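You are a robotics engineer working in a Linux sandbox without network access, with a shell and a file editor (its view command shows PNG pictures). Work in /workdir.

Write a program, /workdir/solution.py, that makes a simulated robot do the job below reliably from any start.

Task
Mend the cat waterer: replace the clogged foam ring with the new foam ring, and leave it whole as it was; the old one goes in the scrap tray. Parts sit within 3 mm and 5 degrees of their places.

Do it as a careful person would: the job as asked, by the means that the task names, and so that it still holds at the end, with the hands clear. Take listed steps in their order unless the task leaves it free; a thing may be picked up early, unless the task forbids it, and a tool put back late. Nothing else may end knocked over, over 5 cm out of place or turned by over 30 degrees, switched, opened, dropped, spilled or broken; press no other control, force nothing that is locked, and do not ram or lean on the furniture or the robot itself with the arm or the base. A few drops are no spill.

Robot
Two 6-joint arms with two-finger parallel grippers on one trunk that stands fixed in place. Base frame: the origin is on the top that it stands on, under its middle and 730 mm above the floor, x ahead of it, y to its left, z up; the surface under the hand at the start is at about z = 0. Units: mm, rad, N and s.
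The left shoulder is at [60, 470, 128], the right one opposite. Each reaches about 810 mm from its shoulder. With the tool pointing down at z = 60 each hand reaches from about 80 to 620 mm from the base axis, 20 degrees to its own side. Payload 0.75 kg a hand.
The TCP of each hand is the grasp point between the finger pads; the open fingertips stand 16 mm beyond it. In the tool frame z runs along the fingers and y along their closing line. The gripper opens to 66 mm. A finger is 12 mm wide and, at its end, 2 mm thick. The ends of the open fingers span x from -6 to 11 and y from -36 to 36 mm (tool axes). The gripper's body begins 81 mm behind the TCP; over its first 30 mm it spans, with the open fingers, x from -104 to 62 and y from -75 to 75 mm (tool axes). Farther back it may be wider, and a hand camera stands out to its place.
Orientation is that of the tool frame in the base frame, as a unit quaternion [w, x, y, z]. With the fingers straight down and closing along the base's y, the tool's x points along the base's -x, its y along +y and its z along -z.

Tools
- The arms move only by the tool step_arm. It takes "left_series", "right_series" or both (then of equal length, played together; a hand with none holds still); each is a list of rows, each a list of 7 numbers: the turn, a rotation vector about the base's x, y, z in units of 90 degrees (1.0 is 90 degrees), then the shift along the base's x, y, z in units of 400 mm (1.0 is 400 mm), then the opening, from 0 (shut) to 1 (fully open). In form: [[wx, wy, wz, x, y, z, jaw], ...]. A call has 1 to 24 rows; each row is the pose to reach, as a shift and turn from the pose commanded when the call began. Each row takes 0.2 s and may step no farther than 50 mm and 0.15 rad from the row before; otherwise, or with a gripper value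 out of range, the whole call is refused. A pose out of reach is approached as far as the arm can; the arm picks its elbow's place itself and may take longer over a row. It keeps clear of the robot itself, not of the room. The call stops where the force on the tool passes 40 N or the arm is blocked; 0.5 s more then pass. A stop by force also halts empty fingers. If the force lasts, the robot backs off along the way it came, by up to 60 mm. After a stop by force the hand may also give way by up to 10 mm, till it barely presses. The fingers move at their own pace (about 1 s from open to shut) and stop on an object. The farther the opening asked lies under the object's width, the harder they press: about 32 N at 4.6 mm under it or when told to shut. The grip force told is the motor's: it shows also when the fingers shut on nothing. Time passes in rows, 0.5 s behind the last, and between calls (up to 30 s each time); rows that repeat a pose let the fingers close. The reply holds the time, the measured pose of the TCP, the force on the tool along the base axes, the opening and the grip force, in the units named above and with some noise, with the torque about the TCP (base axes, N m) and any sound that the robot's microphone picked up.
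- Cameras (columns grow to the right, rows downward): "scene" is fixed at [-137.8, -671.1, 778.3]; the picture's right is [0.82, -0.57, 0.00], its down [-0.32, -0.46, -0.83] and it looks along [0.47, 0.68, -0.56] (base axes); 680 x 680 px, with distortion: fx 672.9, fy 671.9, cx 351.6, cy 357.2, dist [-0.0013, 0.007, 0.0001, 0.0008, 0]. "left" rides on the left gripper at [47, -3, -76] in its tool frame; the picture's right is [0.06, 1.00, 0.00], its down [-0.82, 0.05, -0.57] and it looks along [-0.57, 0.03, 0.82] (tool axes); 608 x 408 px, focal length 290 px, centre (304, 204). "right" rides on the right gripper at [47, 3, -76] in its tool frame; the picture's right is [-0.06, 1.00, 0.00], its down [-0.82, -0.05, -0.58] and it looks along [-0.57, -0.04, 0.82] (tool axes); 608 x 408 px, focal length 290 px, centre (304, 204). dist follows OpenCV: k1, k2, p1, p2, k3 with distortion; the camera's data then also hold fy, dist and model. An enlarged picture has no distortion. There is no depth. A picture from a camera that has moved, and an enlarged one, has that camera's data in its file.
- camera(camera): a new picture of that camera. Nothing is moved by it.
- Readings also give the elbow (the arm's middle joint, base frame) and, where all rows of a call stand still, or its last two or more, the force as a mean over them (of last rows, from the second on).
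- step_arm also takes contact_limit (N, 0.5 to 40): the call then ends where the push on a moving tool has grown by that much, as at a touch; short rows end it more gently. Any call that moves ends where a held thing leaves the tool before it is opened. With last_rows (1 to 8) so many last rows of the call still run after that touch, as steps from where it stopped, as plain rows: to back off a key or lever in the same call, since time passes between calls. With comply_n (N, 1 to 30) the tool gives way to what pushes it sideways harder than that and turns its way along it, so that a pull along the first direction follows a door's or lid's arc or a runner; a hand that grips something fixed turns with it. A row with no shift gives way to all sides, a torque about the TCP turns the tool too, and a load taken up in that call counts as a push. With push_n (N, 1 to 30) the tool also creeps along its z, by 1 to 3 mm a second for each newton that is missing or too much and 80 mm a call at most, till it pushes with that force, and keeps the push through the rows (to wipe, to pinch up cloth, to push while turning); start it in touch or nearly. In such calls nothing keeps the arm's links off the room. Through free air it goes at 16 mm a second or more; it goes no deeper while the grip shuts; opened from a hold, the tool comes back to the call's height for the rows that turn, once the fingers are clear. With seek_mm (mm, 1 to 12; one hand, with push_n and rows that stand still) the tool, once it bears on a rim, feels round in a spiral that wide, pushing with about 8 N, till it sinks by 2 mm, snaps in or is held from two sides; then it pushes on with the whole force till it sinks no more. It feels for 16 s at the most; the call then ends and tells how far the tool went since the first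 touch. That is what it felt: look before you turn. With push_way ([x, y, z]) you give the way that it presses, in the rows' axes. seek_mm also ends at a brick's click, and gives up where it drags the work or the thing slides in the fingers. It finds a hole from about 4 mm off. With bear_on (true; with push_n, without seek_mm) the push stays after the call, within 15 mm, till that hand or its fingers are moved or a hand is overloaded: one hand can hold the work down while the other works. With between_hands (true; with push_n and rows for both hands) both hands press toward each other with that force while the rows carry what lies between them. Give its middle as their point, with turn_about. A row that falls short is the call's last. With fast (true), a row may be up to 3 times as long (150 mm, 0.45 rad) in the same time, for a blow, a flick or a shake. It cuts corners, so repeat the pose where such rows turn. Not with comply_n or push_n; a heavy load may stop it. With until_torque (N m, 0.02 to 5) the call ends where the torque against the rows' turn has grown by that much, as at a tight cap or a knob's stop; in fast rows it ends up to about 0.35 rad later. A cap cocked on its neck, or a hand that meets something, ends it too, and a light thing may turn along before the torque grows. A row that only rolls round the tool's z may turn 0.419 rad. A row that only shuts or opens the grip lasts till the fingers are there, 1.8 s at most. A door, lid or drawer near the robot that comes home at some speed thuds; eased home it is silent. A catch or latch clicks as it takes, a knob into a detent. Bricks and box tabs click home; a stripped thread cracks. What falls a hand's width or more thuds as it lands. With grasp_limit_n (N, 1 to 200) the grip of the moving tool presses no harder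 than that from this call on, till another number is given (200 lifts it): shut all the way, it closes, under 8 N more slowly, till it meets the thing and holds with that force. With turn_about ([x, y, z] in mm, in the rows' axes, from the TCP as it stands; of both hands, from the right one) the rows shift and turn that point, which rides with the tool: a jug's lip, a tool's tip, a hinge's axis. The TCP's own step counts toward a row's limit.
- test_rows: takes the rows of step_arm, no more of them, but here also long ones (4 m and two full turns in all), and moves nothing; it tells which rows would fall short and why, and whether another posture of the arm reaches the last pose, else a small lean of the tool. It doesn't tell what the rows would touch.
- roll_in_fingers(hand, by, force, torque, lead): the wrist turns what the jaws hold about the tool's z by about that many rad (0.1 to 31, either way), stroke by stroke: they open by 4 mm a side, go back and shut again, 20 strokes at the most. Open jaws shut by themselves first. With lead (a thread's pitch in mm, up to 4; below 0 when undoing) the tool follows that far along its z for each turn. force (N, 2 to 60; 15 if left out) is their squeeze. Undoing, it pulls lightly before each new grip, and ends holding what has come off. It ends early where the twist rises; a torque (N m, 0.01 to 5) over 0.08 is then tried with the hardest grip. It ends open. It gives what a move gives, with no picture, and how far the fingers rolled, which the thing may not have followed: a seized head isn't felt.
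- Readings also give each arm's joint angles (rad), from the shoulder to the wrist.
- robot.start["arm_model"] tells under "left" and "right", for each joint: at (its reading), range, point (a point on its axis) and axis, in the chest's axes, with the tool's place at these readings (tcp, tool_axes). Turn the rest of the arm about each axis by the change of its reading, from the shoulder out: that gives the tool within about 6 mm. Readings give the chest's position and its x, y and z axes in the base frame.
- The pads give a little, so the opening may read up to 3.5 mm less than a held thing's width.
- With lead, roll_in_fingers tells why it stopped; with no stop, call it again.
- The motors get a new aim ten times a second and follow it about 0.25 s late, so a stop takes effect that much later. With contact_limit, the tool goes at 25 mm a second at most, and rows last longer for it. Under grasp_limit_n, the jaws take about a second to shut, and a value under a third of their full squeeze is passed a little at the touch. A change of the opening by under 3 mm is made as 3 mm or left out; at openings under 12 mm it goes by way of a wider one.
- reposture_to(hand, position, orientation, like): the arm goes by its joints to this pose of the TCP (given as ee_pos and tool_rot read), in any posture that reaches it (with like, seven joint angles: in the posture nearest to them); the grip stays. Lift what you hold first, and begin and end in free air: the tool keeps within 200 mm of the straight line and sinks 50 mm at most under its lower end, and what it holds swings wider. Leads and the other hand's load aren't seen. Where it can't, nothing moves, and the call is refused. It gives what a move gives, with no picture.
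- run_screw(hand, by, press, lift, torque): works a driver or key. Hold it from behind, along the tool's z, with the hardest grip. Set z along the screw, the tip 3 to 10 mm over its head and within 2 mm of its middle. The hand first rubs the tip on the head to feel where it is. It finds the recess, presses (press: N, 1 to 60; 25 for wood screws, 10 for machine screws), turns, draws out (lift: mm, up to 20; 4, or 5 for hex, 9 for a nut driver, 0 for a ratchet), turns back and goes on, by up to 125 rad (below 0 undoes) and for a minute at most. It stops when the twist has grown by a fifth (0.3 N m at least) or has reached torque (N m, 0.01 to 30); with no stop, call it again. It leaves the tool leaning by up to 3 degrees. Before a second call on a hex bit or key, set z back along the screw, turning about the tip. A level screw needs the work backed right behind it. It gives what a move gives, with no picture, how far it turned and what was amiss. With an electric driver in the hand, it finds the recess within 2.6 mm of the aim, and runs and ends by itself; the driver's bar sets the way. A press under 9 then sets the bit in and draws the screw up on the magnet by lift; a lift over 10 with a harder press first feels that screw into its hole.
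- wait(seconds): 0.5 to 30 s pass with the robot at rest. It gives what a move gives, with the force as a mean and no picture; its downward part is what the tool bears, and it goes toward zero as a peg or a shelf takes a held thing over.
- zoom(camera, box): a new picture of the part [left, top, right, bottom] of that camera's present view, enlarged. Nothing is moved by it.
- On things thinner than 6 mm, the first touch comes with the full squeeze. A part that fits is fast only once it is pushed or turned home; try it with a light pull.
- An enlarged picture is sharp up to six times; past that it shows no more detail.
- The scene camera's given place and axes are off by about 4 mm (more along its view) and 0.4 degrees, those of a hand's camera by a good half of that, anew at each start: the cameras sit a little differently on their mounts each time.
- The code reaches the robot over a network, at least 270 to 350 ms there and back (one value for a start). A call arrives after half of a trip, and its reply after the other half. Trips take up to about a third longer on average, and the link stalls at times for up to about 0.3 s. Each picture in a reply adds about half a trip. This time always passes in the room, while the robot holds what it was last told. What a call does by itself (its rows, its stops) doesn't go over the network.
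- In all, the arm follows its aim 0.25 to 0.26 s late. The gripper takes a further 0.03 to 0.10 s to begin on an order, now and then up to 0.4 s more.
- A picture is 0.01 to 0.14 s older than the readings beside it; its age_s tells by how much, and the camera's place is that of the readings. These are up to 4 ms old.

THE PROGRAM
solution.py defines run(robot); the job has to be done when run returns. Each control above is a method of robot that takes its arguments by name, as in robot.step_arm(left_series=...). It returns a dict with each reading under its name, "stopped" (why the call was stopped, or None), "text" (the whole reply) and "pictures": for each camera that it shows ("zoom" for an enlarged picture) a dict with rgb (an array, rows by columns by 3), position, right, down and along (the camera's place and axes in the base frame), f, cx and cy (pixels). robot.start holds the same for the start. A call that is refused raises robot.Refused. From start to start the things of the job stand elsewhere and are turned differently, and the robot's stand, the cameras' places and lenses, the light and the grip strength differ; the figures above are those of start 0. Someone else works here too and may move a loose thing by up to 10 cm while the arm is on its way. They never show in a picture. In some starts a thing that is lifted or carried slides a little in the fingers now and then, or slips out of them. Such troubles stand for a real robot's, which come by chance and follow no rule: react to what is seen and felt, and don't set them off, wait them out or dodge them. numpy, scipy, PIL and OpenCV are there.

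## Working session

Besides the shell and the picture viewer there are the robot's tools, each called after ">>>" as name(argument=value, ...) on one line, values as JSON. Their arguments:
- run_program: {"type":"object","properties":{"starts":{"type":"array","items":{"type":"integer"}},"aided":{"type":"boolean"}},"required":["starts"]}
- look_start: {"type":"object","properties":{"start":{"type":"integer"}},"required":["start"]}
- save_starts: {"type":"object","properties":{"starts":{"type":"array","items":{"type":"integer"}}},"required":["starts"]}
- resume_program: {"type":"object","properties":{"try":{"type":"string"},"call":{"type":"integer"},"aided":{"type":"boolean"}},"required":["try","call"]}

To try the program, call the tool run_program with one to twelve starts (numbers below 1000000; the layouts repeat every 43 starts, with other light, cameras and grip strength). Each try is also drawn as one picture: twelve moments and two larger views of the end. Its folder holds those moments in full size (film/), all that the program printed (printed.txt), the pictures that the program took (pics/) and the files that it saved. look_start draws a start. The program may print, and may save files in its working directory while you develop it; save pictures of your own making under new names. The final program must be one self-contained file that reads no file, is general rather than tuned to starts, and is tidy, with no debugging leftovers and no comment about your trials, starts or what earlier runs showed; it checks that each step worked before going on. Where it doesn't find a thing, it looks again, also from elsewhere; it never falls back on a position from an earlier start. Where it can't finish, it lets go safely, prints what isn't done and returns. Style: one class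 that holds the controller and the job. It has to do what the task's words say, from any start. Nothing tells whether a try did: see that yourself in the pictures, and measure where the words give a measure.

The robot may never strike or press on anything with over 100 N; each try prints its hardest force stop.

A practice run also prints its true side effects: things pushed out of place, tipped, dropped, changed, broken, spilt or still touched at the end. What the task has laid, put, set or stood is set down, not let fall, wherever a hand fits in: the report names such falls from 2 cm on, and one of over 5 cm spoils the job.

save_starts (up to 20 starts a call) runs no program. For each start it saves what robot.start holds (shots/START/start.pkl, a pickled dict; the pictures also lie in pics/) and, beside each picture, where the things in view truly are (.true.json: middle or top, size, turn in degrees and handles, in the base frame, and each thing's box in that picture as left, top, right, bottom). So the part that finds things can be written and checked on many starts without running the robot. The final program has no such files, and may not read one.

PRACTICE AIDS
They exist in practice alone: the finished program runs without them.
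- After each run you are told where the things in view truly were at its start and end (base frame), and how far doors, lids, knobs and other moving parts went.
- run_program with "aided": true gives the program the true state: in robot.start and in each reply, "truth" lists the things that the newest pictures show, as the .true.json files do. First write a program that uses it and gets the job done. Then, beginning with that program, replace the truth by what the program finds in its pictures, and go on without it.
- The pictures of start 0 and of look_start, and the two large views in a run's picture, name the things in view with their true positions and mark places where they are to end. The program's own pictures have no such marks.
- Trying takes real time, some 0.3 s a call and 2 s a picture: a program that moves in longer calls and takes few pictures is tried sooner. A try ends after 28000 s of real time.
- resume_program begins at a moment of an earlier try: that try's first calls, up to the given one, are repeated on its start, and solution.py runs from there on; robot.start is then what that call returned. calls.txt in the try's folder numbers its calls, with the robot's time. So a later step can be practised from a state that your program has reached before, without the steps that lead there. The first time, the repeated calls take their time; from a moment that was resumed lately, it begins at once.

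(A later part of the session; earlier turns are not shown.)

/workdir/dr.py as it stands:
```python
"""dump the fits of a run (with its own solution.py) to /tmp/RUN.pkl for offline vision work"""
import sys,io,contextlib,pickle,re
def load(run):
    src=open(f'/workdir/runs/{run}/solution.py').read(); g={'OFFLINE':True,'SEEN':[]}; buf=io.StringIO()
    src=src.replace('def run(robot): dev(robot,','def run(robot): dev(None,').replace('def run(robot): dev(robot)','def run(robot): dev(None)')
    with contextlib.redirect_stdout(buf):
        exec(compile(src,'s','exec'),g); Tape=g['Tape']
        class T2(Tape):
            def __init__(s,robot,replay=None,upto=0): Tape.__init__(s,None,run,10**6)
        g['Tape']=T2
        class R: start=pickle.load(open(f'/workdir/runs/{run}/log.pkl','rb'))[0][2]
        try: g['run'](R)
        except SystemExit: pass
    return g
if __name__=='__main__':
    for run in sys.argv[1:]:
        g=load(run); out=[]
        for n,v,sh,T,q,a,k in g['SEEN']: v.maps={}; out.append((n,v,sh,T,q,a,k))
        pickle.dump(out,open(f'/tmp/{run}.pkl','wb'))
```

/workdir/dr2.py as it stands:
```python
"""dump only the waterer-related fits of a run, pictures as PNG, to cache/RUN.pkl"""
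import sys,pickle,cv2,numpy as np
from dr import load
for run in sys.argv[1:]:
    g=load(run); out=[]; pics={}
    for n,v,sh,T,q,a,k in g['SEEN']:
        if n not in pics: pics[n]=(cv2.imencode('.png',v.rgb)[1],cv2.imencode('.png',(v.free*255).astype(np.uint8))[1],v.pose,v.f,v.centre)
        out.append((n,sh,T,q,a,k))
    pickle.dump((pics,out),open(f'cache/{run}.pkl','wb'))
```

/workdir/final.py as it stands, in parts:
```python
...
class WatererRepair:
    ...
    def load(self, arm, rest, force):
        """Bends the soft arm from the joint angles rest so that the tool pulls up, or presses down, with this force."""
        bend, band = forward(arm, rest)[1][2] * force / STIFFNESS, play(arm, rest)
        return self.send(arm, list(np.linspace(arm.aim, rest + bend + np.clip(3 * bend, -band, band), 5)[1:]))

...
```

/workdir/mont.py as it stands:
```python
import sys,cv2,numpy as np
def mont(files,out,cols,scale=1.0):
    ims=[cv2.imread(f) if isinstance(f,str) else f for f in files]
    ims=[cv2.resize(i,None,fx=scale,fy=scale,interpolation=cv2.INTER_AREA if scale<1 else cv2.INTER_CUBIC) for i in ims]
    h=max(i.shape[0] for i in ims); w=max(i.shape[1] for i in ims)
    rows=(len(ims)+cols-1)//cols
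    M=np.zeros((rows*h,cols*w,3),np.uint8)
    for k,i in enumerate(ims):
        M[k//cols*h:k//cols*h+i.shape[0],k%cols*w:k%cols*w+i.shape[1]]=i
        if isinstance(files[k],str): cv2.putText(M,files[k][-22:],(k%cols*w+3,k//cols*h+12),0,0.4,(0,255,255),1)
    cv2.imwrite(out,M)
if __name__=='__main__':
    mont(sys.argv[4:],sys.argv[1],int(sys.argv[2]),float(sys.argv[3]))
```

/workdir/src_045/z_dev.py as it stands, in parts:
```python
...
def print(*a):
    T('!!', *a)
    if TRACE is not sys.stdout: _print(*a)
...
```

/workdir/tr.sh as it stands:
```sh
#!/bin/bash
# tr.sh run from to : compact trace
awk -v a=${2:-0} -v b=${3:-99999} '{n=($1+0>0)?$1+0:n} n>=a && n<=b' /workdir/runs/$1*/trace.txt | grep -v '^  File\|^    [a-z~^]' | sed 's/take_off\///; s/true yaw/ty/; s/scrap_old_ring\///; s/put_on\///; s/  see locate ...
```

>>> run_program(starts=[1,2,3,4,5,6,8,9], aided=true)

```text
start 1: the program ran to its end; ended at 1096 s after 404 calls; force stops 0; side effects: none; picture: runs/046_start1/film.png
truly, at the start (base frame, mm): new foam ring middle [261.0, -11.0, 25.0], turned -179.0 degrees; filter tray middle [360.0, 200.0, 77.0], turned -90.0 degrees; carbon filter middle [360.0, 200.0, 77.0], turned -90.0 degrees; steel top middle [360.0, 200.0, 91.0], turned -90.0 degrees; riser tube middle [360.0, 200.0, 90.0], turned -90.0 degrees; flower spout middle [360.0, 200.0, 131.0], turned -90.0 degrees; scrap top [310.0, 470.0, 13.0], turned -90.0 degrees; red shorts middle [304.0, -379.0, 34.0], its own corners (two of the hem, then the upper outer ends) [[258.0, -369.0, 1.0], [267.0, -498.0, 1.0], [371.0, -497.0, 5.0], [397.0, -349.0, 2.0]], the middle of its top edge [324.0, -455.0, 1.0], 18% lying open; scrap tray middle [310.0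, 470.0, 22.0], turned -90.0 degrees; waterer basin middle [360.0, 200.0, 44.0], turned -90.0 degrees; grey project board middle [360.0, 200.0, 5.0], turned -90.0 degrees; address label middle [240.0, 710.0, 77.0], turned -90.0 degrees
truly, at the end (base frame, mm): filter tray middle [361.0, 200.0, 77.0], turned -90.0 degrees; carbon filter middle [360.0, 201.0, 77.0], turned -89.0 degrees; steel top middle [361.0, 201.0, 91.0], turned -90.0 degrees; flower spout middle [360.0, 200.0, 131.0], turned -90.0 degrees; clogged foam ring middle [310.0, 468.0, 29.0], turned -90.0 degrees; scrap top [310.0, 466.0, 13.0], turned -90.0 degrees; red shorts middle [304.0, -379.0, 34.0], its own corners (two of the hem, then the upper outer ends) [[258.0, -369.0, 1.0], [267.0, -498.0, 1.0], [371.0, -497.0, 5.0], [397.0, -349.0, 2.0]], the middle of its top edge [324.0, -455.0, 1.0], 18% lying open; scrap tray middle [310.0, 466.0, 22.0], turned -90.0 degrees; waterer basin middle [360.0, 200.0, 44.0], turned -90.0 degrees; grey project board middle [360.0, 200.0, 5.0], turned -90.0 degrees; address label middle [240.0, 710.0, 77.0], turned -90.0 degrees
DROP flower spout off [-37. -17.]
The flower spout slipped from the fingers.
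The flower spout has fallen over.
DROP steel top off [ 72. 121.]
The steel top slipped from the fingers.
The steel top has fallen over.
DROP filter tray on [-73.  72.]
The filter tray slipped from the fingers.
The filter tray has fallen over.
The waterer is mended.
calls 404 time 1095.8

start 2: the program ran to its end; ended at 992 s after 416 calls; force stops 0; side effects: none; picture: runs/046_start2/film.png
truly, at the start (base frame, mm): new foam ring middle [229.0, -66.0, 25.0], turned 131.0 degrees; filter tray middle [360.0, 150.0, 77.0], turned -90.0 degrees; carbon filter middle [360.0, 150.0, 77.0], turned -90.0 degrees; steel top middle [360.0, 150.0, 91.0], turned -90.0 degrees; riser tube middle [360.0, 150.0, 90.0], turned -90.0 degrees; flower spout middle [360.0, 150.0, 131.0], turned -90.0 degrees; scrap top [310.0, 420.0, 13.0], turned -90.0 degrees; scrap tray middle [310.0, 420.0, 22.0], turned -90.0 degrees; red shorts middle [304.0, -429.0, 34.0], its own corners (two of the hem, then the upper outer ends) [[258.0, -419.0, 1.0], [267.0, -548.0, 1.0], [371.0, -547.0, 5.0], [397.0, -399.0, 2.0]], the middle of its top edge [324.0, -505.0, 1.0], 18% lying open; waterer basin middle [360.0, 150.0, 44.0], turned -90.0 degrees; grey project board middle [360.0, 150.0, 5.0], turned -90.0 degrees; address label middle [240.0, 660.0, 77.0], turned -90.0 degrees; label feeder middle [266.0, 660.0, 40.0], turned -90.0 degrees; cat waterer leaflet middle [657.0, 150.0, 133.0], turned -90.0 degrees
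truly, at the end (base frame, mm): filter tray middle [361.0, 150.0, 77.0], turned -90.0 degrees; carbon filter middle [361.0, 150.0, 77.0], turned -90.0 degrees; steel top middle [361.0, 150.0, 91.0], turned -105.0 degrees; flower spout middle [362.0, 149.0, 131.0], turned -90.0 degrees; clogged foam ring middle [311.0, 421.0, 29.0], turned -99.0 degrees; scrap top [310.0, 420.0, 13.0], turned -90.0 degrees; scrap tray middle [310.0, 420.0, 22.0], turned -90.0 degrees; red shorts middle [304.0, -429.0, 34.0], its own corners (two of the hem, then the upper outer ends) [[258.0, -419.0, 1.0], [267.0, -548.0, 1.0], [371.0, -547.0, 5.0], [397.0, -399.0, 2.0]], the middle of its top edge [324.0, -505.0, 1.0], 18% lying open; waterer basin middle [360.0, 150.0, 44.0], turned -90.0 degrees; grey project board middle [360.0, 150.0, 5.0], turned -90.0 degrees; address label middle [240.0, 660.0, 77.0], turned -90.0 degrees; label feeder middle [266.0, 660.0, 40.0], turned -90.0 degrees
DROP steel top off [30. 36.]
The steel top slipped from the fingers.
The steel top is no longer where it was.
The steel top has fallen over.
DROP carbon filter off [-153.   -6.]
The carbon filter slipped from the fingers.
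DROP filter tray off [-111.  109.]
The filter tray slipped from the fingers.
The waterer is mended.
calls 416 time 992.0

start 3: the program ran to its end; ended at 222 s after 80 calls; force stops 0; side effects: none; picture: runs/046_start3/film.png
truly, at the start (base frame, mm): new foam ring middle [230.0, -92.0, 25.0], turned 138.0 degrees; filter tray middle [360.0, 150.0, 77.0], turned -90.0 degrees; carbon filter middle [360.0, 150.0, 77.0], turned -90.0 degrees; steel top middle [360.0, 150.0, 91.0], turned -90.0 degrees; riser tube middle [360.0, 150.0, 90.0], turned -90.0 degrees; flower spout middle [360.0, 150.0, 131.0], turned -90.0 degrees; scrap top [310.0, 420.0, 13.0], turned -90.0 degrees; red shorts middle [304.0, -429.0, 34.0], its own corners (two of the hem, then the upper outer ends) [[258.0, -419.0, 1.0], [267.0, -548.0, 1.0], [371.0, -547.0, 5.0], [397.0, -399.0, 2.0]], the middle of its top edge [324.0, -505.0, 1.0], 18% lying open; waterer basin middle [360.0, 150.0, 44.0], turned -90.0 degrees; scrap tray middle [310.0, 420.0, 22.0], turned -90.0 degrees; grey project board middle [360.0, 150.0, 5.0], turned -90.0 degrees; address label middle [240.0, 660.0, 77.0], turned -90.0 degrees
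truly, at the end (base frame, mm): new foam ring middle [230.0, -92.0, 25.0], turned 138.0 degrees; filter tray middle [360.0, 150.0, 77.0], turned -90.0 degrees; carbon filter middle [360.0, 150.0, 77.0], turned -90.0 degrees; steel top middle [360.0, 150.0, 91.0], turned -90.0 degrees; riser tube middle [360.0, 150.0, 90.0], turned -90.0 degrees; flower spout middle [351.0, 88.0, 103.0], turned -97.0 degrees; scrap top [310.0, 420.0, 13.0], turned -90.0 degrees; red shorts middle [304.0, -429.0, 34.0], its own corners (two of the hem, then the upper outer ends) [[258.0, -419.0, 1.0], [267.0, -548.0, 1.0], [371.0, -547.0, 5.0], [397.0, -399.0, 2.0]], the middle of its top edge [324.0, -505.0, 1.0], 18% lying open; waterer basin middle [360.0, 150.0, 44.0], turned -90.0 degrees; scrap tray middle [310.0, 420.0, 22.0], turned -90.0 degrees; grey project board middle [360.0, 150.0, 5.0], turned -90.0 degrees
DROP flower spout off [-31. -50.]
The flower spout slipped from the fingers.
Stopped, since the flower spout was not found. Not done: take off the flower spout; take off the steel top; take off the carbon filter; take off the filter tray; take off the riser tube; put the clogged foam ring in the scrap tray; see that the pump sits; put on the new foam ring; put on the riser tube; put on the filter tray; put on the carbon filter; put on the steel top; put on the flower spout; take the hands clear.
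calls 80 time 221.4

start 4: the program ran to its end; ended at 1036 s after 411 calls; force stops 0; side effects: none; picture: runs/046_start4/film.png
truly, at the start (base frame, mm): new foam ring middle [247.0, 18.0, 25.0], turned 178.0 degrees; filter tray middle [360.0, 150.0, 77.0], turned -90.0 degrees; carbon filter middle [360.0, 150.0, 77.0], turned -90.0 degrees; steel top middle [360.0, 150.0, 91.0], turned -90.0 degrees; riser tube middle [360.0, 150.0, 90.0], turned -90.0 degrees; flower spout middle [360.0, 150.0, 131.0], turned -90.0 degrees; scrap top [310.0, 420.0, 13.0], turned -90.0 degrees; scrap tray middle [310.0, 420.0, 22.0], turned -90.0 degrees; red shorts middle [304.0, -429.0, 34.0], its own corners (two of the hem, then the upper outer ends) [[258.0, -419.0, 1.0], [267.0, -548.0, 1.0], [371.0, -547.0, 5.0], [397.0, -399.0, 2.0]], the middle of its top edge [324.0, -505.0, 1.0], 18% lying open; waterer basin middle [360.0, 150.0, 44.0], turned -90.0 degrees; grey project board middle [360.0, 150.0, 5.0], turned -90.0 degrees; address label middle [240.0, 660.0, 77.0], turned -90.0 degrees; label feeder middle [266.0, 660.0, 40.0], turned -90.0 degrees; cat waterer leaflet middle [657.0, 150.0, 133.0], turned -90.0 degrees; toy fish middle [97.0, 615.0, 13.0], turned -5.0 degrees
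truly, at the end (base frame, mm): filter tray middle [360.0, 151.0, 77.0], turned -92.0 degrees; carbon filter middle [361.0, 151.0, 77.0], turned -91.0 degrees; steel top middle [360.0, 152.0, 91.0], turned -76.0 degrees; flower spout middle [359.0, 151.0, 131.0], turned -90.0 degrees; clogged foam ring middle [309.0, 419.0, 29.0], turned 10.0 degrees; scrap top [310.0, 420.0, 13.0], turned -90.0 degrees; scrap tray middle [310.0, 420.0, 22.0], turned -90.0 degrees; red shorts middle [304.0, -429.0, 34.0], its own corners (two of the hem, then the upper outer ends) [[258.0, -419.0, 1.0], [267.0, -548.0, 1.0], [371.0, -547.0, 5.0], [397.0, -399.0, 2.0]], the middle of its top edge [324.0, -505.0, 1.0], 18% lying open; waterer basin middle [359.0, 151.0, 44.0], turned -91.0 degrees; grey project board middle [360.0, 150.0, 5.0], turned -90.0 degrees; address label middle [240.0, 660.0, 77.0], turned -90.0 degrees; cat waterer leaflet middle [657.0, 150.0, 133.0], turned -90.0 degrees; label feeder middle [266.0, 660.0, 40.0], turned -90.0 degrees
DROP filter tray off [-33.  13.]
The filter tray slipped from the fingers.
DROP clogged foam ring off [-41. 201.]
The clogged foam ring slipped from the fingers.
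The clogged foam ring has fallen over.
The filter tray is no longer where it was.
DROP steel top on [40. 69.]
The steel top slipped from the fingers.
The steel top has fallen over.
The waterer is mended.
calls 411 time 1036.0

start 5: the program ran to its end; ended at 991 s after 406 calls; force stops 0; side effects: none; picture: runs/046_start5/film.png
truly, at the start (base frame, mm): new foam ring middle [232.0, -107.0, 25.0], turned 72.0 degrees; filter tray middle [360.0, 150.0, 77.0], turned -90.0 degrees; carbon filter middle [360.0, 150.0, 77.0], turned -90.0 degrees; steel top middle [360.0, 150.0, 91.0], turned -90.0 degrees; riser tube middle [360.0, 150.0, 90.0], turned -90.0 degrees; flower spout middle [360.0, 150.0, 131.0], turned -90.0 degrees; scrap top [310.0, 420.0, 13.0], turned -90.0 degrees; scrap tray middle [310.0, 420.0, 22.0], turned -90.0 degrees; red shorts middle [304.0, -429.0, 34.0], its own corners (two of the hem, then the upper outer ends) [[258.0, -419.0, 1.0], [267.0, -548.0, 1.0], [371.0, -547.0, 5.0], [397.0, -399.0, 2.0]], the middle of its top edge [324.0, -505.0, 1.0], 18% lying open; waterer basin middle [360.0, 150.0, 44.0], turned -90.0 degrees; grey project board middle [360.0, 150.0, 5.0], turned -90.0 degrees; address label middle [240.0, 660.0, 77.0], turned -90.0 degrees; label feeder middle [266.0, 660.0, 40.0], turned -90.0 degrees; cat waterer leaflet middle [657.0, 150.0, 133.0], turned -90.0 degrees; toy fish middle [97.0, 615.0, 13.0], turned -5.0 degrees
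truly, at the end (base frame, mm): filter tray middle [361.0, 151.0, 77.0], turned -90.0 degrees; carbon filter middle [359.0, 151.0, 77.0], turned -89.0 degrees; steel top middle [361.0, 151.0, 91.0], turned -90.0 degrees; flower spout middle [360.0, 152.0, 131.0], turned -90.0 degrees; clogged foam ring middle [310.0, 418.0, 29.0], turned -93.0 degrees; scrap top [310.0, 420.0, 13.0], turned -90.0 degrees; scrap tray middle [310.0, 420.0, 22.0], turned -90.0 degrees; red shorts middle [304.0, -429.0, 34.0], its own corners (two of the hem, then the upper outer ends) [[258.0, -419.0, 1.0], [267.0, -548.0, 1.0], [371.0, -547.0, 5.0], [397.0, -399.0, 2.0]], the middle of its top edge [324.0, -505.0, 1.0], 18% lying open; waterer basin middle [360.0, 152.0, 44.0], turned -91.0 degrees; grey project board middle [360.0, 150.0, 5.0], turned -90.0 degrees; address label middle [240.0, 660.0, 77.0], turned -90.0 degrees; label feeder middle [266.0, 660.0, 40.0], turned -90.0 degrees; cat waterer leaflet middle [657.0, 150.0, 133.0], turned -90.0 degrees; toy fish middle [97.0, 615.0, 13.0], turned -5.0 degrees
DROP filter tray off [-28.  26.]
The filter tray slipped from the fingers.
The filter tray has fallen over.
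DROP clogged foam ring off [-53. 265.]
The clogged foam ring slipped from the fingers.
DROP steel top on [2. 1.]
The steel top slipped from the fingers.
The waterer is mended.
calls 406 time 990.7

start 6: the program ran to its end; ended at 794 s after 339 calls; force stops 0; side effects: none; picture: runs/046_start6/film.png
truly, at the start (base frame, mm): new foam ring middle [287.0, -36.0, 25.0], turned 100.0 degrees; filter tray middle [360.0, 200.0, 77.0], turned -90.0 degrees; carbon filter middle [360.0, 200.0, 77.0], turned -90.0 degrees; steel top middle [360.0, 200.0, 91.0], turned -90.0 degrees; riser tube middle [360.0, 200.0, 90.0], turned -90.0 degrees; flower spout middle [360.0, 200.0, 131.0], turned -90.0 degrees; scrap top [310.0, 470.0, 13.0], turned -90.0 degrees; red shorts middle [304.0, -379.0, 34.0], its own corners (two of the hem, then the upper outer ends) [[258.0, -369.0, 1.0], [267.0, -498.0, 1.0], [371.0, -497.0, 5.0], [397.0, -349.0, 2.0]], the middle of its top edge [324.0, -455.0, 1.0], 18% lying open; waterer basin middle [360.0, 200.0, 44.0], turned -90.0 degrees; scrap tray middle [310.0, 470.0, 22.0], turned -90.0 degrees; grey project board middle [360.0, 200.0, 5.0], turned -90.0 degrees
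truly, at the end (base frame, mm): new foam ring middle [360.0, 201.0, 31.0], turned 95.0 degrees; filter tray middle [93.0, 263.0, 18.0], turned 54.0 degrees; carbon filter middle [249.0, 327.0, 23.0], turned -89.0 degrees; steel top middle [459.0, 374.0, 27.0], turned -91.0 degrees; riser tube middle [360.0, 200.0, 90.0], turned -91.0 degrees; flower spout middle [117.0, 120.0, 14.0], turned -90.0 degrees; clogged foam ring middle [310.0, 470.0, 29.0], turned -81.0 degrees; scrap top [310.0, 470.0, 13.0], turned -90.0 degrees; waterer basin middle [360.0, 200.0, 44.0], turned -90.0 degrees; grey project board middle [360.0, 200.0, 5.0], turned -90.0 degrees; scrap tray middle [310.0, 470.0, 22.0], turned -90.0 degrees; toy fish middle [97.0, 665.0, 13.0], turned -5.0 degrees; pate can middle [-5.0, 665.0, 17.0], turned -90.0 degrees
DROP clogged foam ring off [-20. 140.]
The clogged foam ring slipped from the fingers.
The new foam ring is no longer where it was.
DROP filter tray on [-70.  17.]
The filter tray slipped from the fingers.
The filter tray has fallen over.
The left hand fell short of its aim.
The left hand fell short of its aim.
The left hand fell short of its aim.
The left hand fell short of its aim.
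The left hand fell short of its aim.
Stopped, since a step failed again and again. Not done: put on the filter tray; put on the carbon filter; put on the steel top; put on the flower spout; take the hands clear.
The left hand fell short of its aim.
The left hand fell short of its aim.
The left hand fell short of its aim.
The left hand fell short of its aim.
The left hand fell short of its aim.
The left hand fell short of its aim.
calls 339 time 794.1

start 8: the program ran to its end; ended at 1054 s after 430 calls; force stops 0; side effects: none; picture: runs/046_start8/film.png
truly, at the start (base frame, mm): new foam ring middle [281.0, -93.0, 25.0], turned -105.0 degrees; filter tray middle [360.0, 150.0, 77.0], turned -90.0 degrees; carbon filter middle [360.0, 150.0, 77.0], turned -90.0 degrees; steel top middle [360.0, 150.0, 91.0], turned -90.0 degrees; riser tube middle [360.0, 150.0, 90.0], turned -90.0 degrees; flower spout middle [360.0, 150.0, 131.0], turned -90.0 degrees; scrap top [310.0, 420.0, 13.0], turned -90.0 degrees; scrap tray middle [310.0, 420.0, 22.0], turned -90.0 degrees; red shorts middle [304.0, -429.0, 34.0], its own corners (two of the hem, then the upper outer ends) [[258.0, -419.0, 1.0], [267.0, -548.0, 1.0], [371.0, -547.0, 5.0], [397.0, -399.0, 2.0]], the middle of its top edge [324.0, -505.0, 1.0], 18% lying open; waterer basin middle [360.0, 150.0, 44.0], turned -90.0 degrees; grey project board middle [360.0, 150.0, 5.0], turned -90.0 degrees; cat waterer leaflet middle [657.0, 150.0, 133.0], turned -90.0 degrees; address label middle [240.0, 660.0, 77.0], turned -90.0 degrees; label feeder middle [266.0, 660.0, 40.0], turned -90.0 degrees
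truly, at the end (base frame, mm): filter tray middle [361.0, 149.0, 77.0], turned -90.0 degrees; carbon filter middle [360.0, 150.0, 77.0], turned -90.0 degrees; steel top middle [360.0, 151.0, 91.0], turned -91.0 degrees; flower spout middle [360.0, 150.0, 131.0], turned -89.0 degrees; clogged foam ring middle [310.0, 421.0, 29.0], turned -91.0 degrees; scrap top [310.0, 420.0, 13.0], turned -90.0 degrees; scrap tray middle [310.0, 420.0, 22.0], turned -90.0 degrees; red shorts middle [304.0, -429.0, 34.0], its own corners (two of the hem, then the upper outer ends) [[258.0, -419.0, 1.0], [267.0, -548.0, 1.0], [371.0, -547.0, 5.0], [397.0, -399.0, 2.0]], the middle of its top edge [324.0, -505.0, 1.0], 18% lying open; waterer basin middle [360.0, 150.0, 44.0], turned -90.0 degrees; grey project board middle [360.0, 150.0, 5.0], turned -90.0 degrees; cat waterer leaflet middle [657.0, 150.0, 133.0], turned -90.0 degrees; address label middle [234.0, 636.0, 77.0], turned -103.0 degrees; label feeder middle [259.0, 630.0, 40.0], turned -103.0 degrees
truly, parts that move: small brown carton back top flap turns from 90 (shut) to 0 (open) degrees: 0 at the start, 0 to 0 on the way, 0 at the end; small brown carton back wall turns from 90 (shut) to 0 (open) degrees: 178 at the start, 178 to 178 on the way, 178 at the end; small brown carton right top flap turns from 90 (shut) to 0 (open) degrees: -0 at the start, -0 to -0 on the way, -0 at the end; small brown carton right wall turns from 90 (shut) to 0 (open) degrees: 2 at the start, 2 to 2 on the way, 2 at the end
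DROP riser tube off [ 34. 420.]
The riser tube slipped from the fingers.
The riser tube has fallen over.
DROP clogged foam ring off [-51. 267.]
The clogged foam ring slipped from the fingers.
The new foam ring is no longer where it was.
DROP filter tray on [-120.  118.]
The filter tray slipped from the fingers.
The waterer is mended.
calls 430 time 1054.0

start 9: the program ran to its end; ended at 927 s after 384 calls; force stops 0; side effects: none; picture: runs/046_start9/film.png
truly, at the start (base frame, mm): new foam ring middle [262.0, -53.0, 25.0], turned -179.0 degrees; filter tray middle [360.0, 150.0, 77.0], turned -90.0 degrees; carbon filter middle [360.0, 150.0, 77.0], turned -90.0 degrees; steel top middle [360.0, 150.0, 91.0], turned -90.0 degrees; riser tube middle [360.0, 150.0, 90.0], turned -90.0 degrees; flower spout middle [360.0, 150.0, 131.0], turned -90.0 degrees; scrap top [310.0, 420.0, 13.0], turned -90.0 degrees; red shorts middle [304.0, -429.0, 34.0], its own corners (two of the hem, then the upper outer ends) [[258.0, -419.0, 1.0], [267.0, -548.0, 1.0], [371.0, -547.0, 5.0], [397.0, -399.0, 2.0]], the middle of its top edge [324.0, -505.0, 1.0], 18% lying open; scrap tray middle [310.0, 420.0, 22.0], turned -90.0 degrees; waterer basin middle [360.0, 150.0, 44.0], turned -90.0 degrees; grey project board middle [360.0, 150.0, 5.0], turned -90.0 degrees; address label middle [240.0, 660.0, 77.0], turned -90.0 degrees
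truly, at the end (base frame, mm): filter tray middle [360.0, 151.0, 77.0], turned -90.0 degrees; carbon filter middle [360.0, 150.0, 77.0], turned -90.0 degrees; steel top middle [361.0, 150.0, 91.0], turned -90.0 degrees; flower spout middle [360.0, 151.0, 131.0], turned -90.0 degrees; clogged foam ring middle [312.0, 421.0, 29.0], turned -86.0 degrees; scrap top [310.0, 418.0, 13.0], turned -91.0 degrees; red shorts middle [304.0, -429.0, 34.0], its own corners (two of the hem, then the upper outer ends) [[258.0, -419.0, 1.0], [267.0, -548.0, 1.0], [371.0, -547.0, 5.0], [397.0, -399.0, 2.0]], the middle of its top edge [324.0, -505.0, 1.0], 18% lying open; scrap tray middle [310.0, 418.0, 22.0], turned -91.0 degrees; waterer basin middle [360.0, 151.0, 44.0], turned -90.0 degrees; grey project board middle [360.0, 150.0, 5.0], turned -90.0 degrees; address label middle [240.0, 660.0, 77.0], turned -90.0 degrees
truly, parts that move: small brown carton right top flap turns from 90 (shut) to 0 (open) degrees: -0 at the start, -0 to -0 on the way, -0 at the end; small brown carton back top flap turns from 90 (shut) to 0 (open) degrees: 0 at the start, 0 to 0 on the way, 0 at the end; small brown carton right wall turns from 90 (shut) to 0 (open) degrees: 2 at the start, 2 to 2 on the way, 2 at the end
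DROP riser tube off [ 31. 446.]
The riser tube slipped from the fingers.
The riser tube has fallen over.
The riser tube is no longer where it was.
DROP clogged foam ring off [-27. 146.]
The clogged foam ring slipped from the fingers.
DROP flower spout on [-136.  -69.]
The flower spout slipped from the fingers.
The waterer is mended.
calls 384 time 926.6
```

```bash
cd /workdir; ./tr.sh 046_start3 42 80 | grep -v "waterer" | cut -c1-165 | head -60
```

```text
42 L withdraw/set_jaw [331.3 103.6 207.2] F [-0.47, 0.43, -1.89] gap 65.9 0.0 
43 L withdraw/rise [331.9 104.1 207.1] F [0.27, -1.2, -0.37] gap 65.9 0.0 
44 R withdraw/set_jaw [315.1 -173.5 254.5] F [2.8, 2.4, 1.2] gap 65.9 0.0 
45 R withdraw/rise [315. -174.1 254.1] F [0.87, 0.73, -0.03] gap 65.9 0.2 
46 L take/find/travel [289.9 103.6 122.8] F [0.48, -0.46, 1.46] gap 65.9 0.0 
47 see flower spout [330.3 100.8 -99. ] [-0. 0. 1.6] q 0.00 err [-20.7 12.8 -80. ] ty -97.0 tilt 54
47 see flower spout [346.6 82.8 -89. ] [-2.2 -0.9 -8.7] q 0.12 err [-6.3 -0.6 -70.1] ty -97.0 tilt 54
47 see flower spout [445.7 103.9 -99.6] [-0. 0. 2.6] q 0.24 err [94.7 15.9 -80.6] ty -97.0 tilt 54
47 see flower spout [455.4 102.2 -105.7] [-0.7 -1.1 1.9] q 0.27 err [102. 15.7 -86.7] ty -97.0 tilt 54
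48 L take/find/travel [264. 97.9 206. ] F [2.02, -3.02, 0.42] gap 65.9 0.0 
49 see flower spout [323.4 113.8 -98.8] [-0. -0. 4.8] q 0.15 err [-27.6 25.8 -79.8] ty -97.0 tilt 54
49 see flower spout [327.9 116.2 -95.7] [0.1 -0.6 -12.1] q 0.13 err [-24.3 28. -76.8] ty -97.0 tilt 54
49 see flower spout [308.2 156.2 -98.6] [0. -0. 9.6] q 0.14 err [-42.8 68.2 -79.6] ty -97.0 tilt 54
49 see flower spout [393.4 104.1 -86. ] [2. -2.2 15.6] q 0.17 err [37.6 11.9 -67.1] ty -97.0 tilt 54
50 L take/find/travel [257.7 181.8 183.7] F [0.38, -0.4, 1.22] gap 65.9 0.1 
51 see flower spout [330.3 100.8 -99. ] [-0. 0. 1.6] q 0.00 err [-20.7 12.8 -80. ] ty -97.0 tilt 54
51 see flower spout [330.3 100.8 -99. ] [-0. 0. 1.6] q 0.00 err [-20.7 12.8 -80. ] ty -97.0 tilt 54
51 see flower spout [401.5 43.7 -98.5] [-0. -0.1 10.9] q 0.19 err [50.3 -44.2 -79.5] ty -97.0 tilt 54
51 see flower spout [396.9 41.9 -85.7] [-3.3 -1.2 17.6] q 0.27 err [43.3 -39. -67. ] ty -97.0 tilt 54
52 L take/find/travel [260.2 22.4 182.3] F [1.7, -3.65, 1.25] gap 65.9 0.0 
53 see flower spout [346.2 116.2 -98.5] [-0. -0. 7.4] q 0.11 err [-4.8 28.3 -79.5] ty -97.0 tilt 54
53 see flower spout [332.5 116.7 -92.5] [-1.1 0.4 0.4] q 0.10 err [-17.7 31. -73.6] ty -97.0 tilt 54
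53 see flower spout [389.8 128.2 -99.5] [0.1 0. 9.5] q 0.17 err [38.8 40. -80.5] ty -97.0 tilt 54
53 see flower spout [405.7 121.6 -85.1] [2.1 -3.7 2.7] q 0.22 err [46.9 29.2 -66.5] ty -97.0 tilt 54
54 L take/find/travel [161.4 98.8 223.4] F [1.04, -4.28, 1.36] gap 65.9 0.1 
55 see flower spout [330.3 100.8 -99. ] [-0. 0. 1.6] q 0.00 err [-20.7 12.8 -80. ] ty -97.0 tilt 54
55 see flower spout [330.3 100.8 -99. ] [-0. 0. 1.6] q 0.00 err [-20.7 12.8 -80. ] ty -97.0 tilt 54
55 see flower spout [451. 109. -99.6] [-0. 0.1 -9.8] q 0.28 err [100.2 21. -80.6] ty -97.0 tilt 54
55 see flower spout [447.9 118.4 -103.1] [3.7 3.7 -1.5] q 0.33 err [104.7 22.6 -84.6] ty -97.0 tilt 54
55 locate_fallen flower spout [(array([358.3, 96.4, 100.6]), 93)] ([351.0, 88.0, 103.0], 54)
56 L take/find/sight_fallen/travel [347.7 96.3 163.9] F [0.06, -0.15, 1.5] gap 65.9 0.0 
57 see flower spout [233.3 119.9 133.4] [12. 55.2 -63. ] q 0.32 err [-0.2 6.3 9.6] ty -97.0 tilt 54
57 see flower spout [232.8 116.5 116.9] [10.3 56.1 -48.3] q 0.30 err [1.3 6.5 2.2] ty -97.0 tilt 54
58 L take/find/discover/overviews/travel [300.9 290.6 343.2] F [-0.02, -0.58, -1.69] gap 65.9 0.0 
59 R take/find/discover/overviews/travel [299.1 -471.2 324.8] F [-2.18, 0.2, -2.89] gap 65.9 0.0 
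60 see flower spout [384.8 89. -98.8] [0. 0. 25.3] q 0.24 err [33.8 1. -79.8] ty -97.0 tilt 54
61 L take/find/discover/overviews/travel [251.8 251.4 328.6] F [1.82, -2.24, 2.49] gap 65.9 0.0 
62 see flower spout [383.8 53. -91.1] [-0. 0.7 1.6] q 0.31 err [34.3 -34.9 -72.1] ty -97.0 tilt 54
63 L take/find/discover/overviews/travel [218.7 96. 324.9] F [-1.33, 3.75, -3.49] gap 65.9 0.1 
64 see flower spout [383.3 103.2 -90.7] [-0.3 -0.7 1.1] q 0.27 err [30.7 15.8 -71.7] ty -97.0 tilt 54
65 L take/find/discover/overviews/travel [250.4 454.2 340.5] F [2.05, -0.39, 1.6] gap 65.9 0.1 
66 see flower spout [394.5 1.5 -99.7] [-0.5 1. -0.7] q 0.29 err [45.6 -85.4 -80.7] ty -97.0 tilt 54
67 L take/find/discover/overviews/travel [108.7 196.1 324.2] F [-0.14, 2.17, -1.7] gap 65.9 0.0 
68 see flower spout [415. 85.3 -98.8] [0.1 -1.2 19.6] q 0.28 err [61.5 -2.9 -79.8] ty -97.0 tilt 54
69 L take/find/discover/overviews/travel [382.9 331.3 326.4] F [-2.92, 1.21, -2.78] gap 65.9 0.0 
70 see flower spout [363.6 52. -96.3] [0.4 0.9 -14.9] q 0.21 err [14.4 -36.7 -77.3] ty -97.0 tilt 54
!! Stopped, since the flower spout was not found. Not done: take off the flower spout; take off the steel top; take off the carbon filter; take off the filter tray; 
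71 L give_up/withdraw/set_jaw [383. 331.2 326.4] F [-3.5, 1.49, -2.94] gap 65.9 0.1 
72 L give_up/withdraw/rise [382.1 332.1 328.3] F [-2.08, 1.07, -1.7] gap 65.9 0.0 
73 R give_up/withdraw/set_jaw [299.2 -471.3 324.9] F [-2.25, 0.0, -3.02] gap 65.9 0.0 
74 R give_up/withdraw/rise [299.1 -471.7 325.6] F [-1.39, -0.24, -2.45] gap 65.9 0.1 
75 L give_up/withdraw/set_jaw [382.1 332.1 328.3] F [-0.66, 0.12, -0.47] gap 65.9 0.1 
76 L give_up/withdraw/rise [382.1 332.1 328.3] F [-0.97, -0.08, -0.69] gap 65.9 0.1 
77 R give_up/withdraw/set_jaw [299.1 -471.7 325.6] F [-0.68, -0.22, -1.39] gap 65.9 0.0 
78 R give_up/withdraw/rise [299.1 -471.7 325.6] F [-1.23, -0.31, -1.16] gap 65.9 0.1 
79 L give_up/go_to_rest/travel [296.5 293.8 334.8] F [2.33, -2.06, 2.41] gap 65.9 0.1 
80 R give_up/go_to_rest/travel [300. -469.2 327.5] F [2.48, -0.21, 2.45] gap 65.9 0.1 
left skew [-43.9 -4.5 10.5 50.6 23.4 -71.4] mount [2.1 1.3 -3.9]
right skew [-8.9 22.6 -32.8 39. 14.3 -45.7] mount [-1. 3.3 -0.1]
!! calls 80 time 221.4
```

```bash
cd /workdir && n=$(grep -B1 "has fallen over" runs/046_start6/trace.txt | head -1 | cut -d' ' -f1); ./tr.sh 046_start6 $((n-2)) 330 | cut -c1-175 | head -50; grep "out of reach" runs/046_start6/trace.txt | head -3 | cut -c1-600
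```

```text
247 see filter tray [307.2 227.2 -40.4] [-0.1 -0.1 0.1] q 0.16 err [68.1 1.3 -42.4] ty -94.0 tilt 40
247 see filter tray [313.1 225.3 -34.5] [-1.5 -5.9 19.1] q 0.29 err [67. 1. -36.9] ty -94.0 tilt 40
247 see filter tray [246.3 318.8 -40.9] [0.1 0.2 10.4] q 0.29 err [7.5 92.7 -42.9] ty -94.0 tilt 40
247 see filter tray [251.3 322.3 -47.2] [3.6 0.2 10.3] q 0.31 err [12.5 92. -49.3] ty -94.0 tilt 40
247 locate_fallen filter tray [(array([239. , 223.7, 69.8]), 39)] ([239.0, 226.0, 70.0], 40)
248 L take/find/sight_fallen/travel [210.8 228. 148.2] F [0.17, -0.28, 1.28] gap 66.0 0.0 
249 see filter tray [280.5 215.4 17.2] [-7.3 -35.7 5.9] q 0.86 err [-0.8 -2. -0.3] ty -94.0 tilt 40
!! The filter tray has fallen over.
251 L take/stand_up/grasp/travel [229.1 227.6 125.4] F [-0.01, -0.16, 1.39] gap 66.0 0.1 
252 see filter tray [281.7 215. 17.1] [-7.4 -35.7 5.9] q 0.87 err [0.3 -2.3 -0.4] ty -94.0 tilt 40
253 L take/stand_up/grasp/settle [230.3 224.3 109.5] F [-0.04, -0.28, 1.44] gap 52.0 0.0 
254 L take/stand_up/grasp/lower [229.1 225.6 76.6] F [0.13, -0.36, 1.29] gap 52.0 0.0 
255 L take/stand_up/grasp/set_jaw [229.1 225.7 76.4] F [-0.2, 0.23, 0.55] gap 30.4 33.2 
256 L take/stand_up/grasp/rise [229.8 225. 213.7] F [0.45, -0.38, -2.31] gap 30.4 33.2 
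258 L take/stand_up/set_down/travel [97.3 263.4 73.9] F [0.48, 0.2, 0.68] gap 30.4 32.2 
259 see filter tray [95.2 267.5 -6.2] [1.2 0.2 148.4] q 0.78 err [1.5 3.1 -1.2] ty 50.0 tilt 1
260 L take/stand_up/set_down [99.2 262.8 47.5] F [-0.21, -0.11, 1.17] gap 30.4 32.7 
261 L take/stand_up/set_down/lower [100.2 263. 29.8] F [0.0, -1.6, -1.7] gap 30.2 33.2 row 7: touch
262 L take/stand_up/set_down/release/set_jaw [100.9 263.5 29.9] F [0.28, -0.59, -1.66] gap 52.3 0.0 
263 L take/stand_up/set_down/release/rise [75.9 197.7 84.4] F [0.68, 2.27, -0.49] gap 52.3 0.1 
264 see filter tray [96.4 262.1 -49.7] [-0.1 0.3 149. ] q 0.82 err [0.8 2.2 0.3] ty 51.0 tilt 0
265 L take/find/travel [56.4 261.2 125.4] F [-0.2, -0.08, 1.08] gap 66.0 0.1 
266 see filter tray [97.8 261.5 -48.9] [-0.3 0.1 149.3] q 0.87 err [2. 1.8 1.1] ty 51.0 tilt 0
269 L take/grasp/travel [98.1 264.2 78.6] F [-0.24, 0.01, 1.37] gap 66.0 0.0 
270 see filter tray [98.2 261.5 -49.6] [-0.3 0.1 149.2] q 0.90 err [2.3 1.8 0.4] ty 51.0 tilt 0
271 L take/grasp/settle [96.8 264.5 61.4] F [-0.26, -0.06, 1.45] gap 52.0 0.1 
272 L take/grasp/lower [96.5 265.7 33. ] F [0.1, -0.27, 1.34] gap 52.0 0.0 
273 L take/grasp/settle [96.9 264.6 31.6] F [0.04, -0.3, 1.41] gap 52.0 0.1 
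274 L take/grasp/set_jaw [97.1 264.1 31.2] F [-0.05, -0.32, 1.25] gap 30.7 33.5 
275 L take/grasp/rise [96.9 266.6 98.1] F [-0.2, -0.1, -2.7] gap 30.7 32.8 left hand out of reach, approached as far as the arm can: row 8 (row 8: joint 6 at its end (1 i
!! The left hand fell short of its aim.
276 L withdraw/rise [97. 264. 180.4] F [-0.01, -0.37, -2.49] gap 30.7 33.0 
277 R withdraw/set_jaw [312. -133.3 244.3] F [-0.16, -0.19, -0.01] gap 65.5 0.1 
278 R withdraw/rise [312. -133.3 244.3] F [-0.44, -0.09, -0.82] gap 65.5 0.1 
279 L put_aside/stand_at/set_down/travel [93.3 269.1 71.6] F [0.48, -0.11, 0.76] gap 30.7 32.2 
280 see filter tray [94. 267.4 -9.4] [0.1 -0. 152.9] q 0.86 err [1.9 2.3 -0.4] ty 55.0 tilt 0
281 L put_aside/stand_at/set_down [93.5 266.5 58.6] F [0.4, -0.9, 0.2] gap 30.7 33.0 left hand out of reach, approached as far as the arm can: row 4 (row 4: joint 6 at it
!! The left hand fell short of its aim.
282 L withdraw/rise [92.5 266.6 171.6] F [-0.37, -0.43, -2.12] gap 30.7 33.0 
283 R withdraw/set_jaw [312. -133.3 244.3] F [-0.12, -0.17, -0.43] gap 65.5 0.0 
284 R withdraw/rise [312. -133.3 244.3] F [-0.15, -0.28, -0.69] gap 65.5 0.1 
285 L put_aside/stand_at/set_down/travel [92.2 267.2 70.4] F [0.17, 0.08, 0.35] gap 30.7 33.6 
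286 see filter tray [93.4 265.2 -10.5] [0.1 -0.4 150.8] q 0.87 err [1.9 2.1 -0.5] ty 53.0 tilt 1
287 L put_aside/stand_at/set_down [92.1 267.3 58.6] F [-0.6, -0.4, 1.3] gap 30.7 32.5 left hand out of reach, approached as far as the arm can: row 4 (row 4: joint 6 at i
!! The left hand fell short of its aim.
288 L withdraw/rise [91.6 268.3 171.7] F [0.26, 0.07, -2.48] gap 30.7 33.3 
289 R withdraw/set_jaw [312. -133.3 244.3] F [-0.17, -0.36, -0.33] gap 65.5 0.1 
290 R withdraw/rise [312. -133.3 244.3] F [-0.29, -0.12, -0.35] gap 65.5 0.1 
291 L put_aside/stand_at/set_down/travel [92.9 268.7 71.4] F [0.09, -0.27, 1.07] gap 30.7 33.1 
292 see filter tray [94. 267. -9.7] [0.1 -0.5 150.6] q 0.86 err [2.4 1.8 -0.7] ty 52.0 tilt 1
275 L put_on/take/grasp/rise/move [ 96.9 266.6  98.1] F [-0.2, -0.1, -2.7] gap 30.7 32.8  left hand out of reach, approached as far as the arm can: row 8 (row 8: joint 6 at its end (1 is at the shoulder); short by 9.0 mm and 0.017 rad)
281 L put_on/put_aside/stand_at/set_down/move [ 93.5 266.5  58.6] F [0.4, -0.9, 0.2] gap 30.7 33.0  left hand out of reach, approached as far as the arm can: row 4 (row 4: joint 6 at its end (1 is at the shoulder); short by 5.0 mm and 0.017 rad)
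287 L put_on/put_aside/stand_at/set_down/move [ 92.1 267.3  58.6] F [-0.6, -0.4, 1.3] gap 30.7 32.5  left hand out of reach, approached as far as the arm can: row 4 (row 4: joint 6 at its end (1 is at the shoulder); short by 6.0 mm and 0.017 rad)
```

```bash
cd /workdir && python3 - <<'EOF'
import pickle,numpy as np,glob
log=pickle.load(open('runs/046_start6/log.pkl','rb'))
print(log[0][2]['arm_model']['left']['range'])
for n in (254,256,258,261,263,265,267,268,269,274,275,276,279,281): print(n,log[n][2]['left_joint angles'],log[n][2]['left_ee_pos'])
EOF
python3 mont.py m.png 3 0.8 $(ls runs/046_start3/pics/*left* | sed -n '11,16p'); ls runs/046_start3/pics/*left*png | wc -l;  ls runs/046_start3/pics/ | grep png | tr '\n' ' '
```

```text
[[-3.05433, 3.05433], [-1.81514, 1.22173], [0.0, 0.0], [0.03491, 3.10669], [-3.05433, 3.05433], [-1.8326, 2.19911], [-3.05433, 3.05433]]
254 [0.923, -0.061, 0.0, 2.159, 0.04, 1.084, -2.374] [230.4, 232.1, 80.9]
256 [0.925, -0.199, 0.0, 1.822, 0.038, 1.557, -2.365] [229.0, 232.8, 218.8]
258 [1.908, -0.588, 0.0, 2.787, -0.84, 0.859, 1.688] [109.3, 270.1, 76.3]
261 [1.895, -0.375, 0.0, 2.882, -1.182, 0.689, 2.114] [115.5, 265.6, 34.8]
263 [1.894, -0.328, 0.0, 2.576, -0.902, 0.815, 1.738] [91.3, 202.9, 87.1]
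265 [1.557, -0.435, 0.0, 2.328, 0.03, 1.293, 1.621] [57.2, 266.8, 130.4]
267 [1.414, -0.44, 0.0, 2.33, 0.054, 1.299, -0.641] [80.9, 269.4, 131.4]
268 [1.372, -0.44, 0.0, 2.33, 0.03, 1.3, -2.777] [94.4, 271.5, 131.2]
269 [1.356, -0.346, 0.0, 2.433, 0.03, 1.108, -3.058] [98.5, 269.1, 83.2]
274 [1.351, -0.239, 0.0, 2.536, 0.042, 0.873, -3.061] [98.6, 268.2, 35.0]
275 [1.347, -0.414, 0.0, 2.412, 0.042, 1.171, -3.065] [96.8, 271.6, 102.9]
276 [1.347, -0.504, 0.0, 2.19, 0.044, 1.47, -3.061] [96.1, 270.4, 185.6]
279 [1.368, -0.365, 0.0, 2.475, 0.037, 1.068, -3.035] [93.7, 273.8, 76.1]
281 [1.374, -0.325, 0.0, 2.492, 0.031, 1.009, -3.054] [94.3, 271.0, 62.9]
20
000_left.png 000_right.png 000_scene.png 001_scene.png 002_scene.png 004_left.png 005_left.png 008_left.png 011_left.png 014_left.png 018_right.png 019_right.png 023_right.png 027_left.png 037_left.png 047_left.png 064_left.png 066_left.png 069_left.png 072_left.png 074_left.png 077_left.png 081_scene.png 083_left.png 085_left.png 088_left.png 090_left.png 093_left.png Traceback (most recent call last):
  File "/workdir/mont.py", line 13, in <module>
    mont(sys.argv[4:],sys.argv[1],int(sys.argv[2]),float(sys.argv[3]))
    ~~~~^^^^^^^^^^^^^^^^^^^^^^^^^^^^^^^^^^^^^^^^^^^^^^^^^^^^^^^^^^^^^^
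  File "/workdir/mont.py", line 4, in mont
    ims=[cv2.resize(i,None,fx=scale,fy=scale,interpolation=cv2.INTER_AREA if scale<1 else cv2.INTER_CUBIC) for i in ims]
         ~~~~~~~~~~^^^^^^^^^^^^^^^^^^^^^^^^^^^^^^^^^^^^^^^^^^^^^^^^^^^^^^^^^^^^^^^^^^^^^^^^^^^^^^^^^^^^^^^
cv2.error: OpenCV(4.12.0) /io/opencv/modules/imgproc/src/resize.cpp:4208: error: (-215:Assertion failed) !ssize.empty() in function 'resize'
```

```bash
cd /workdir && python3 mont.py m.png 3 0.9 runs/046_start3/pics/0{47,64,66,69,72,74}_left.png; ls runs/046_start3/pics | wc -l; OMP_NUM_THREADS=1 timeout 550 python3 dr2.py 046_start3
```

```text
56
```

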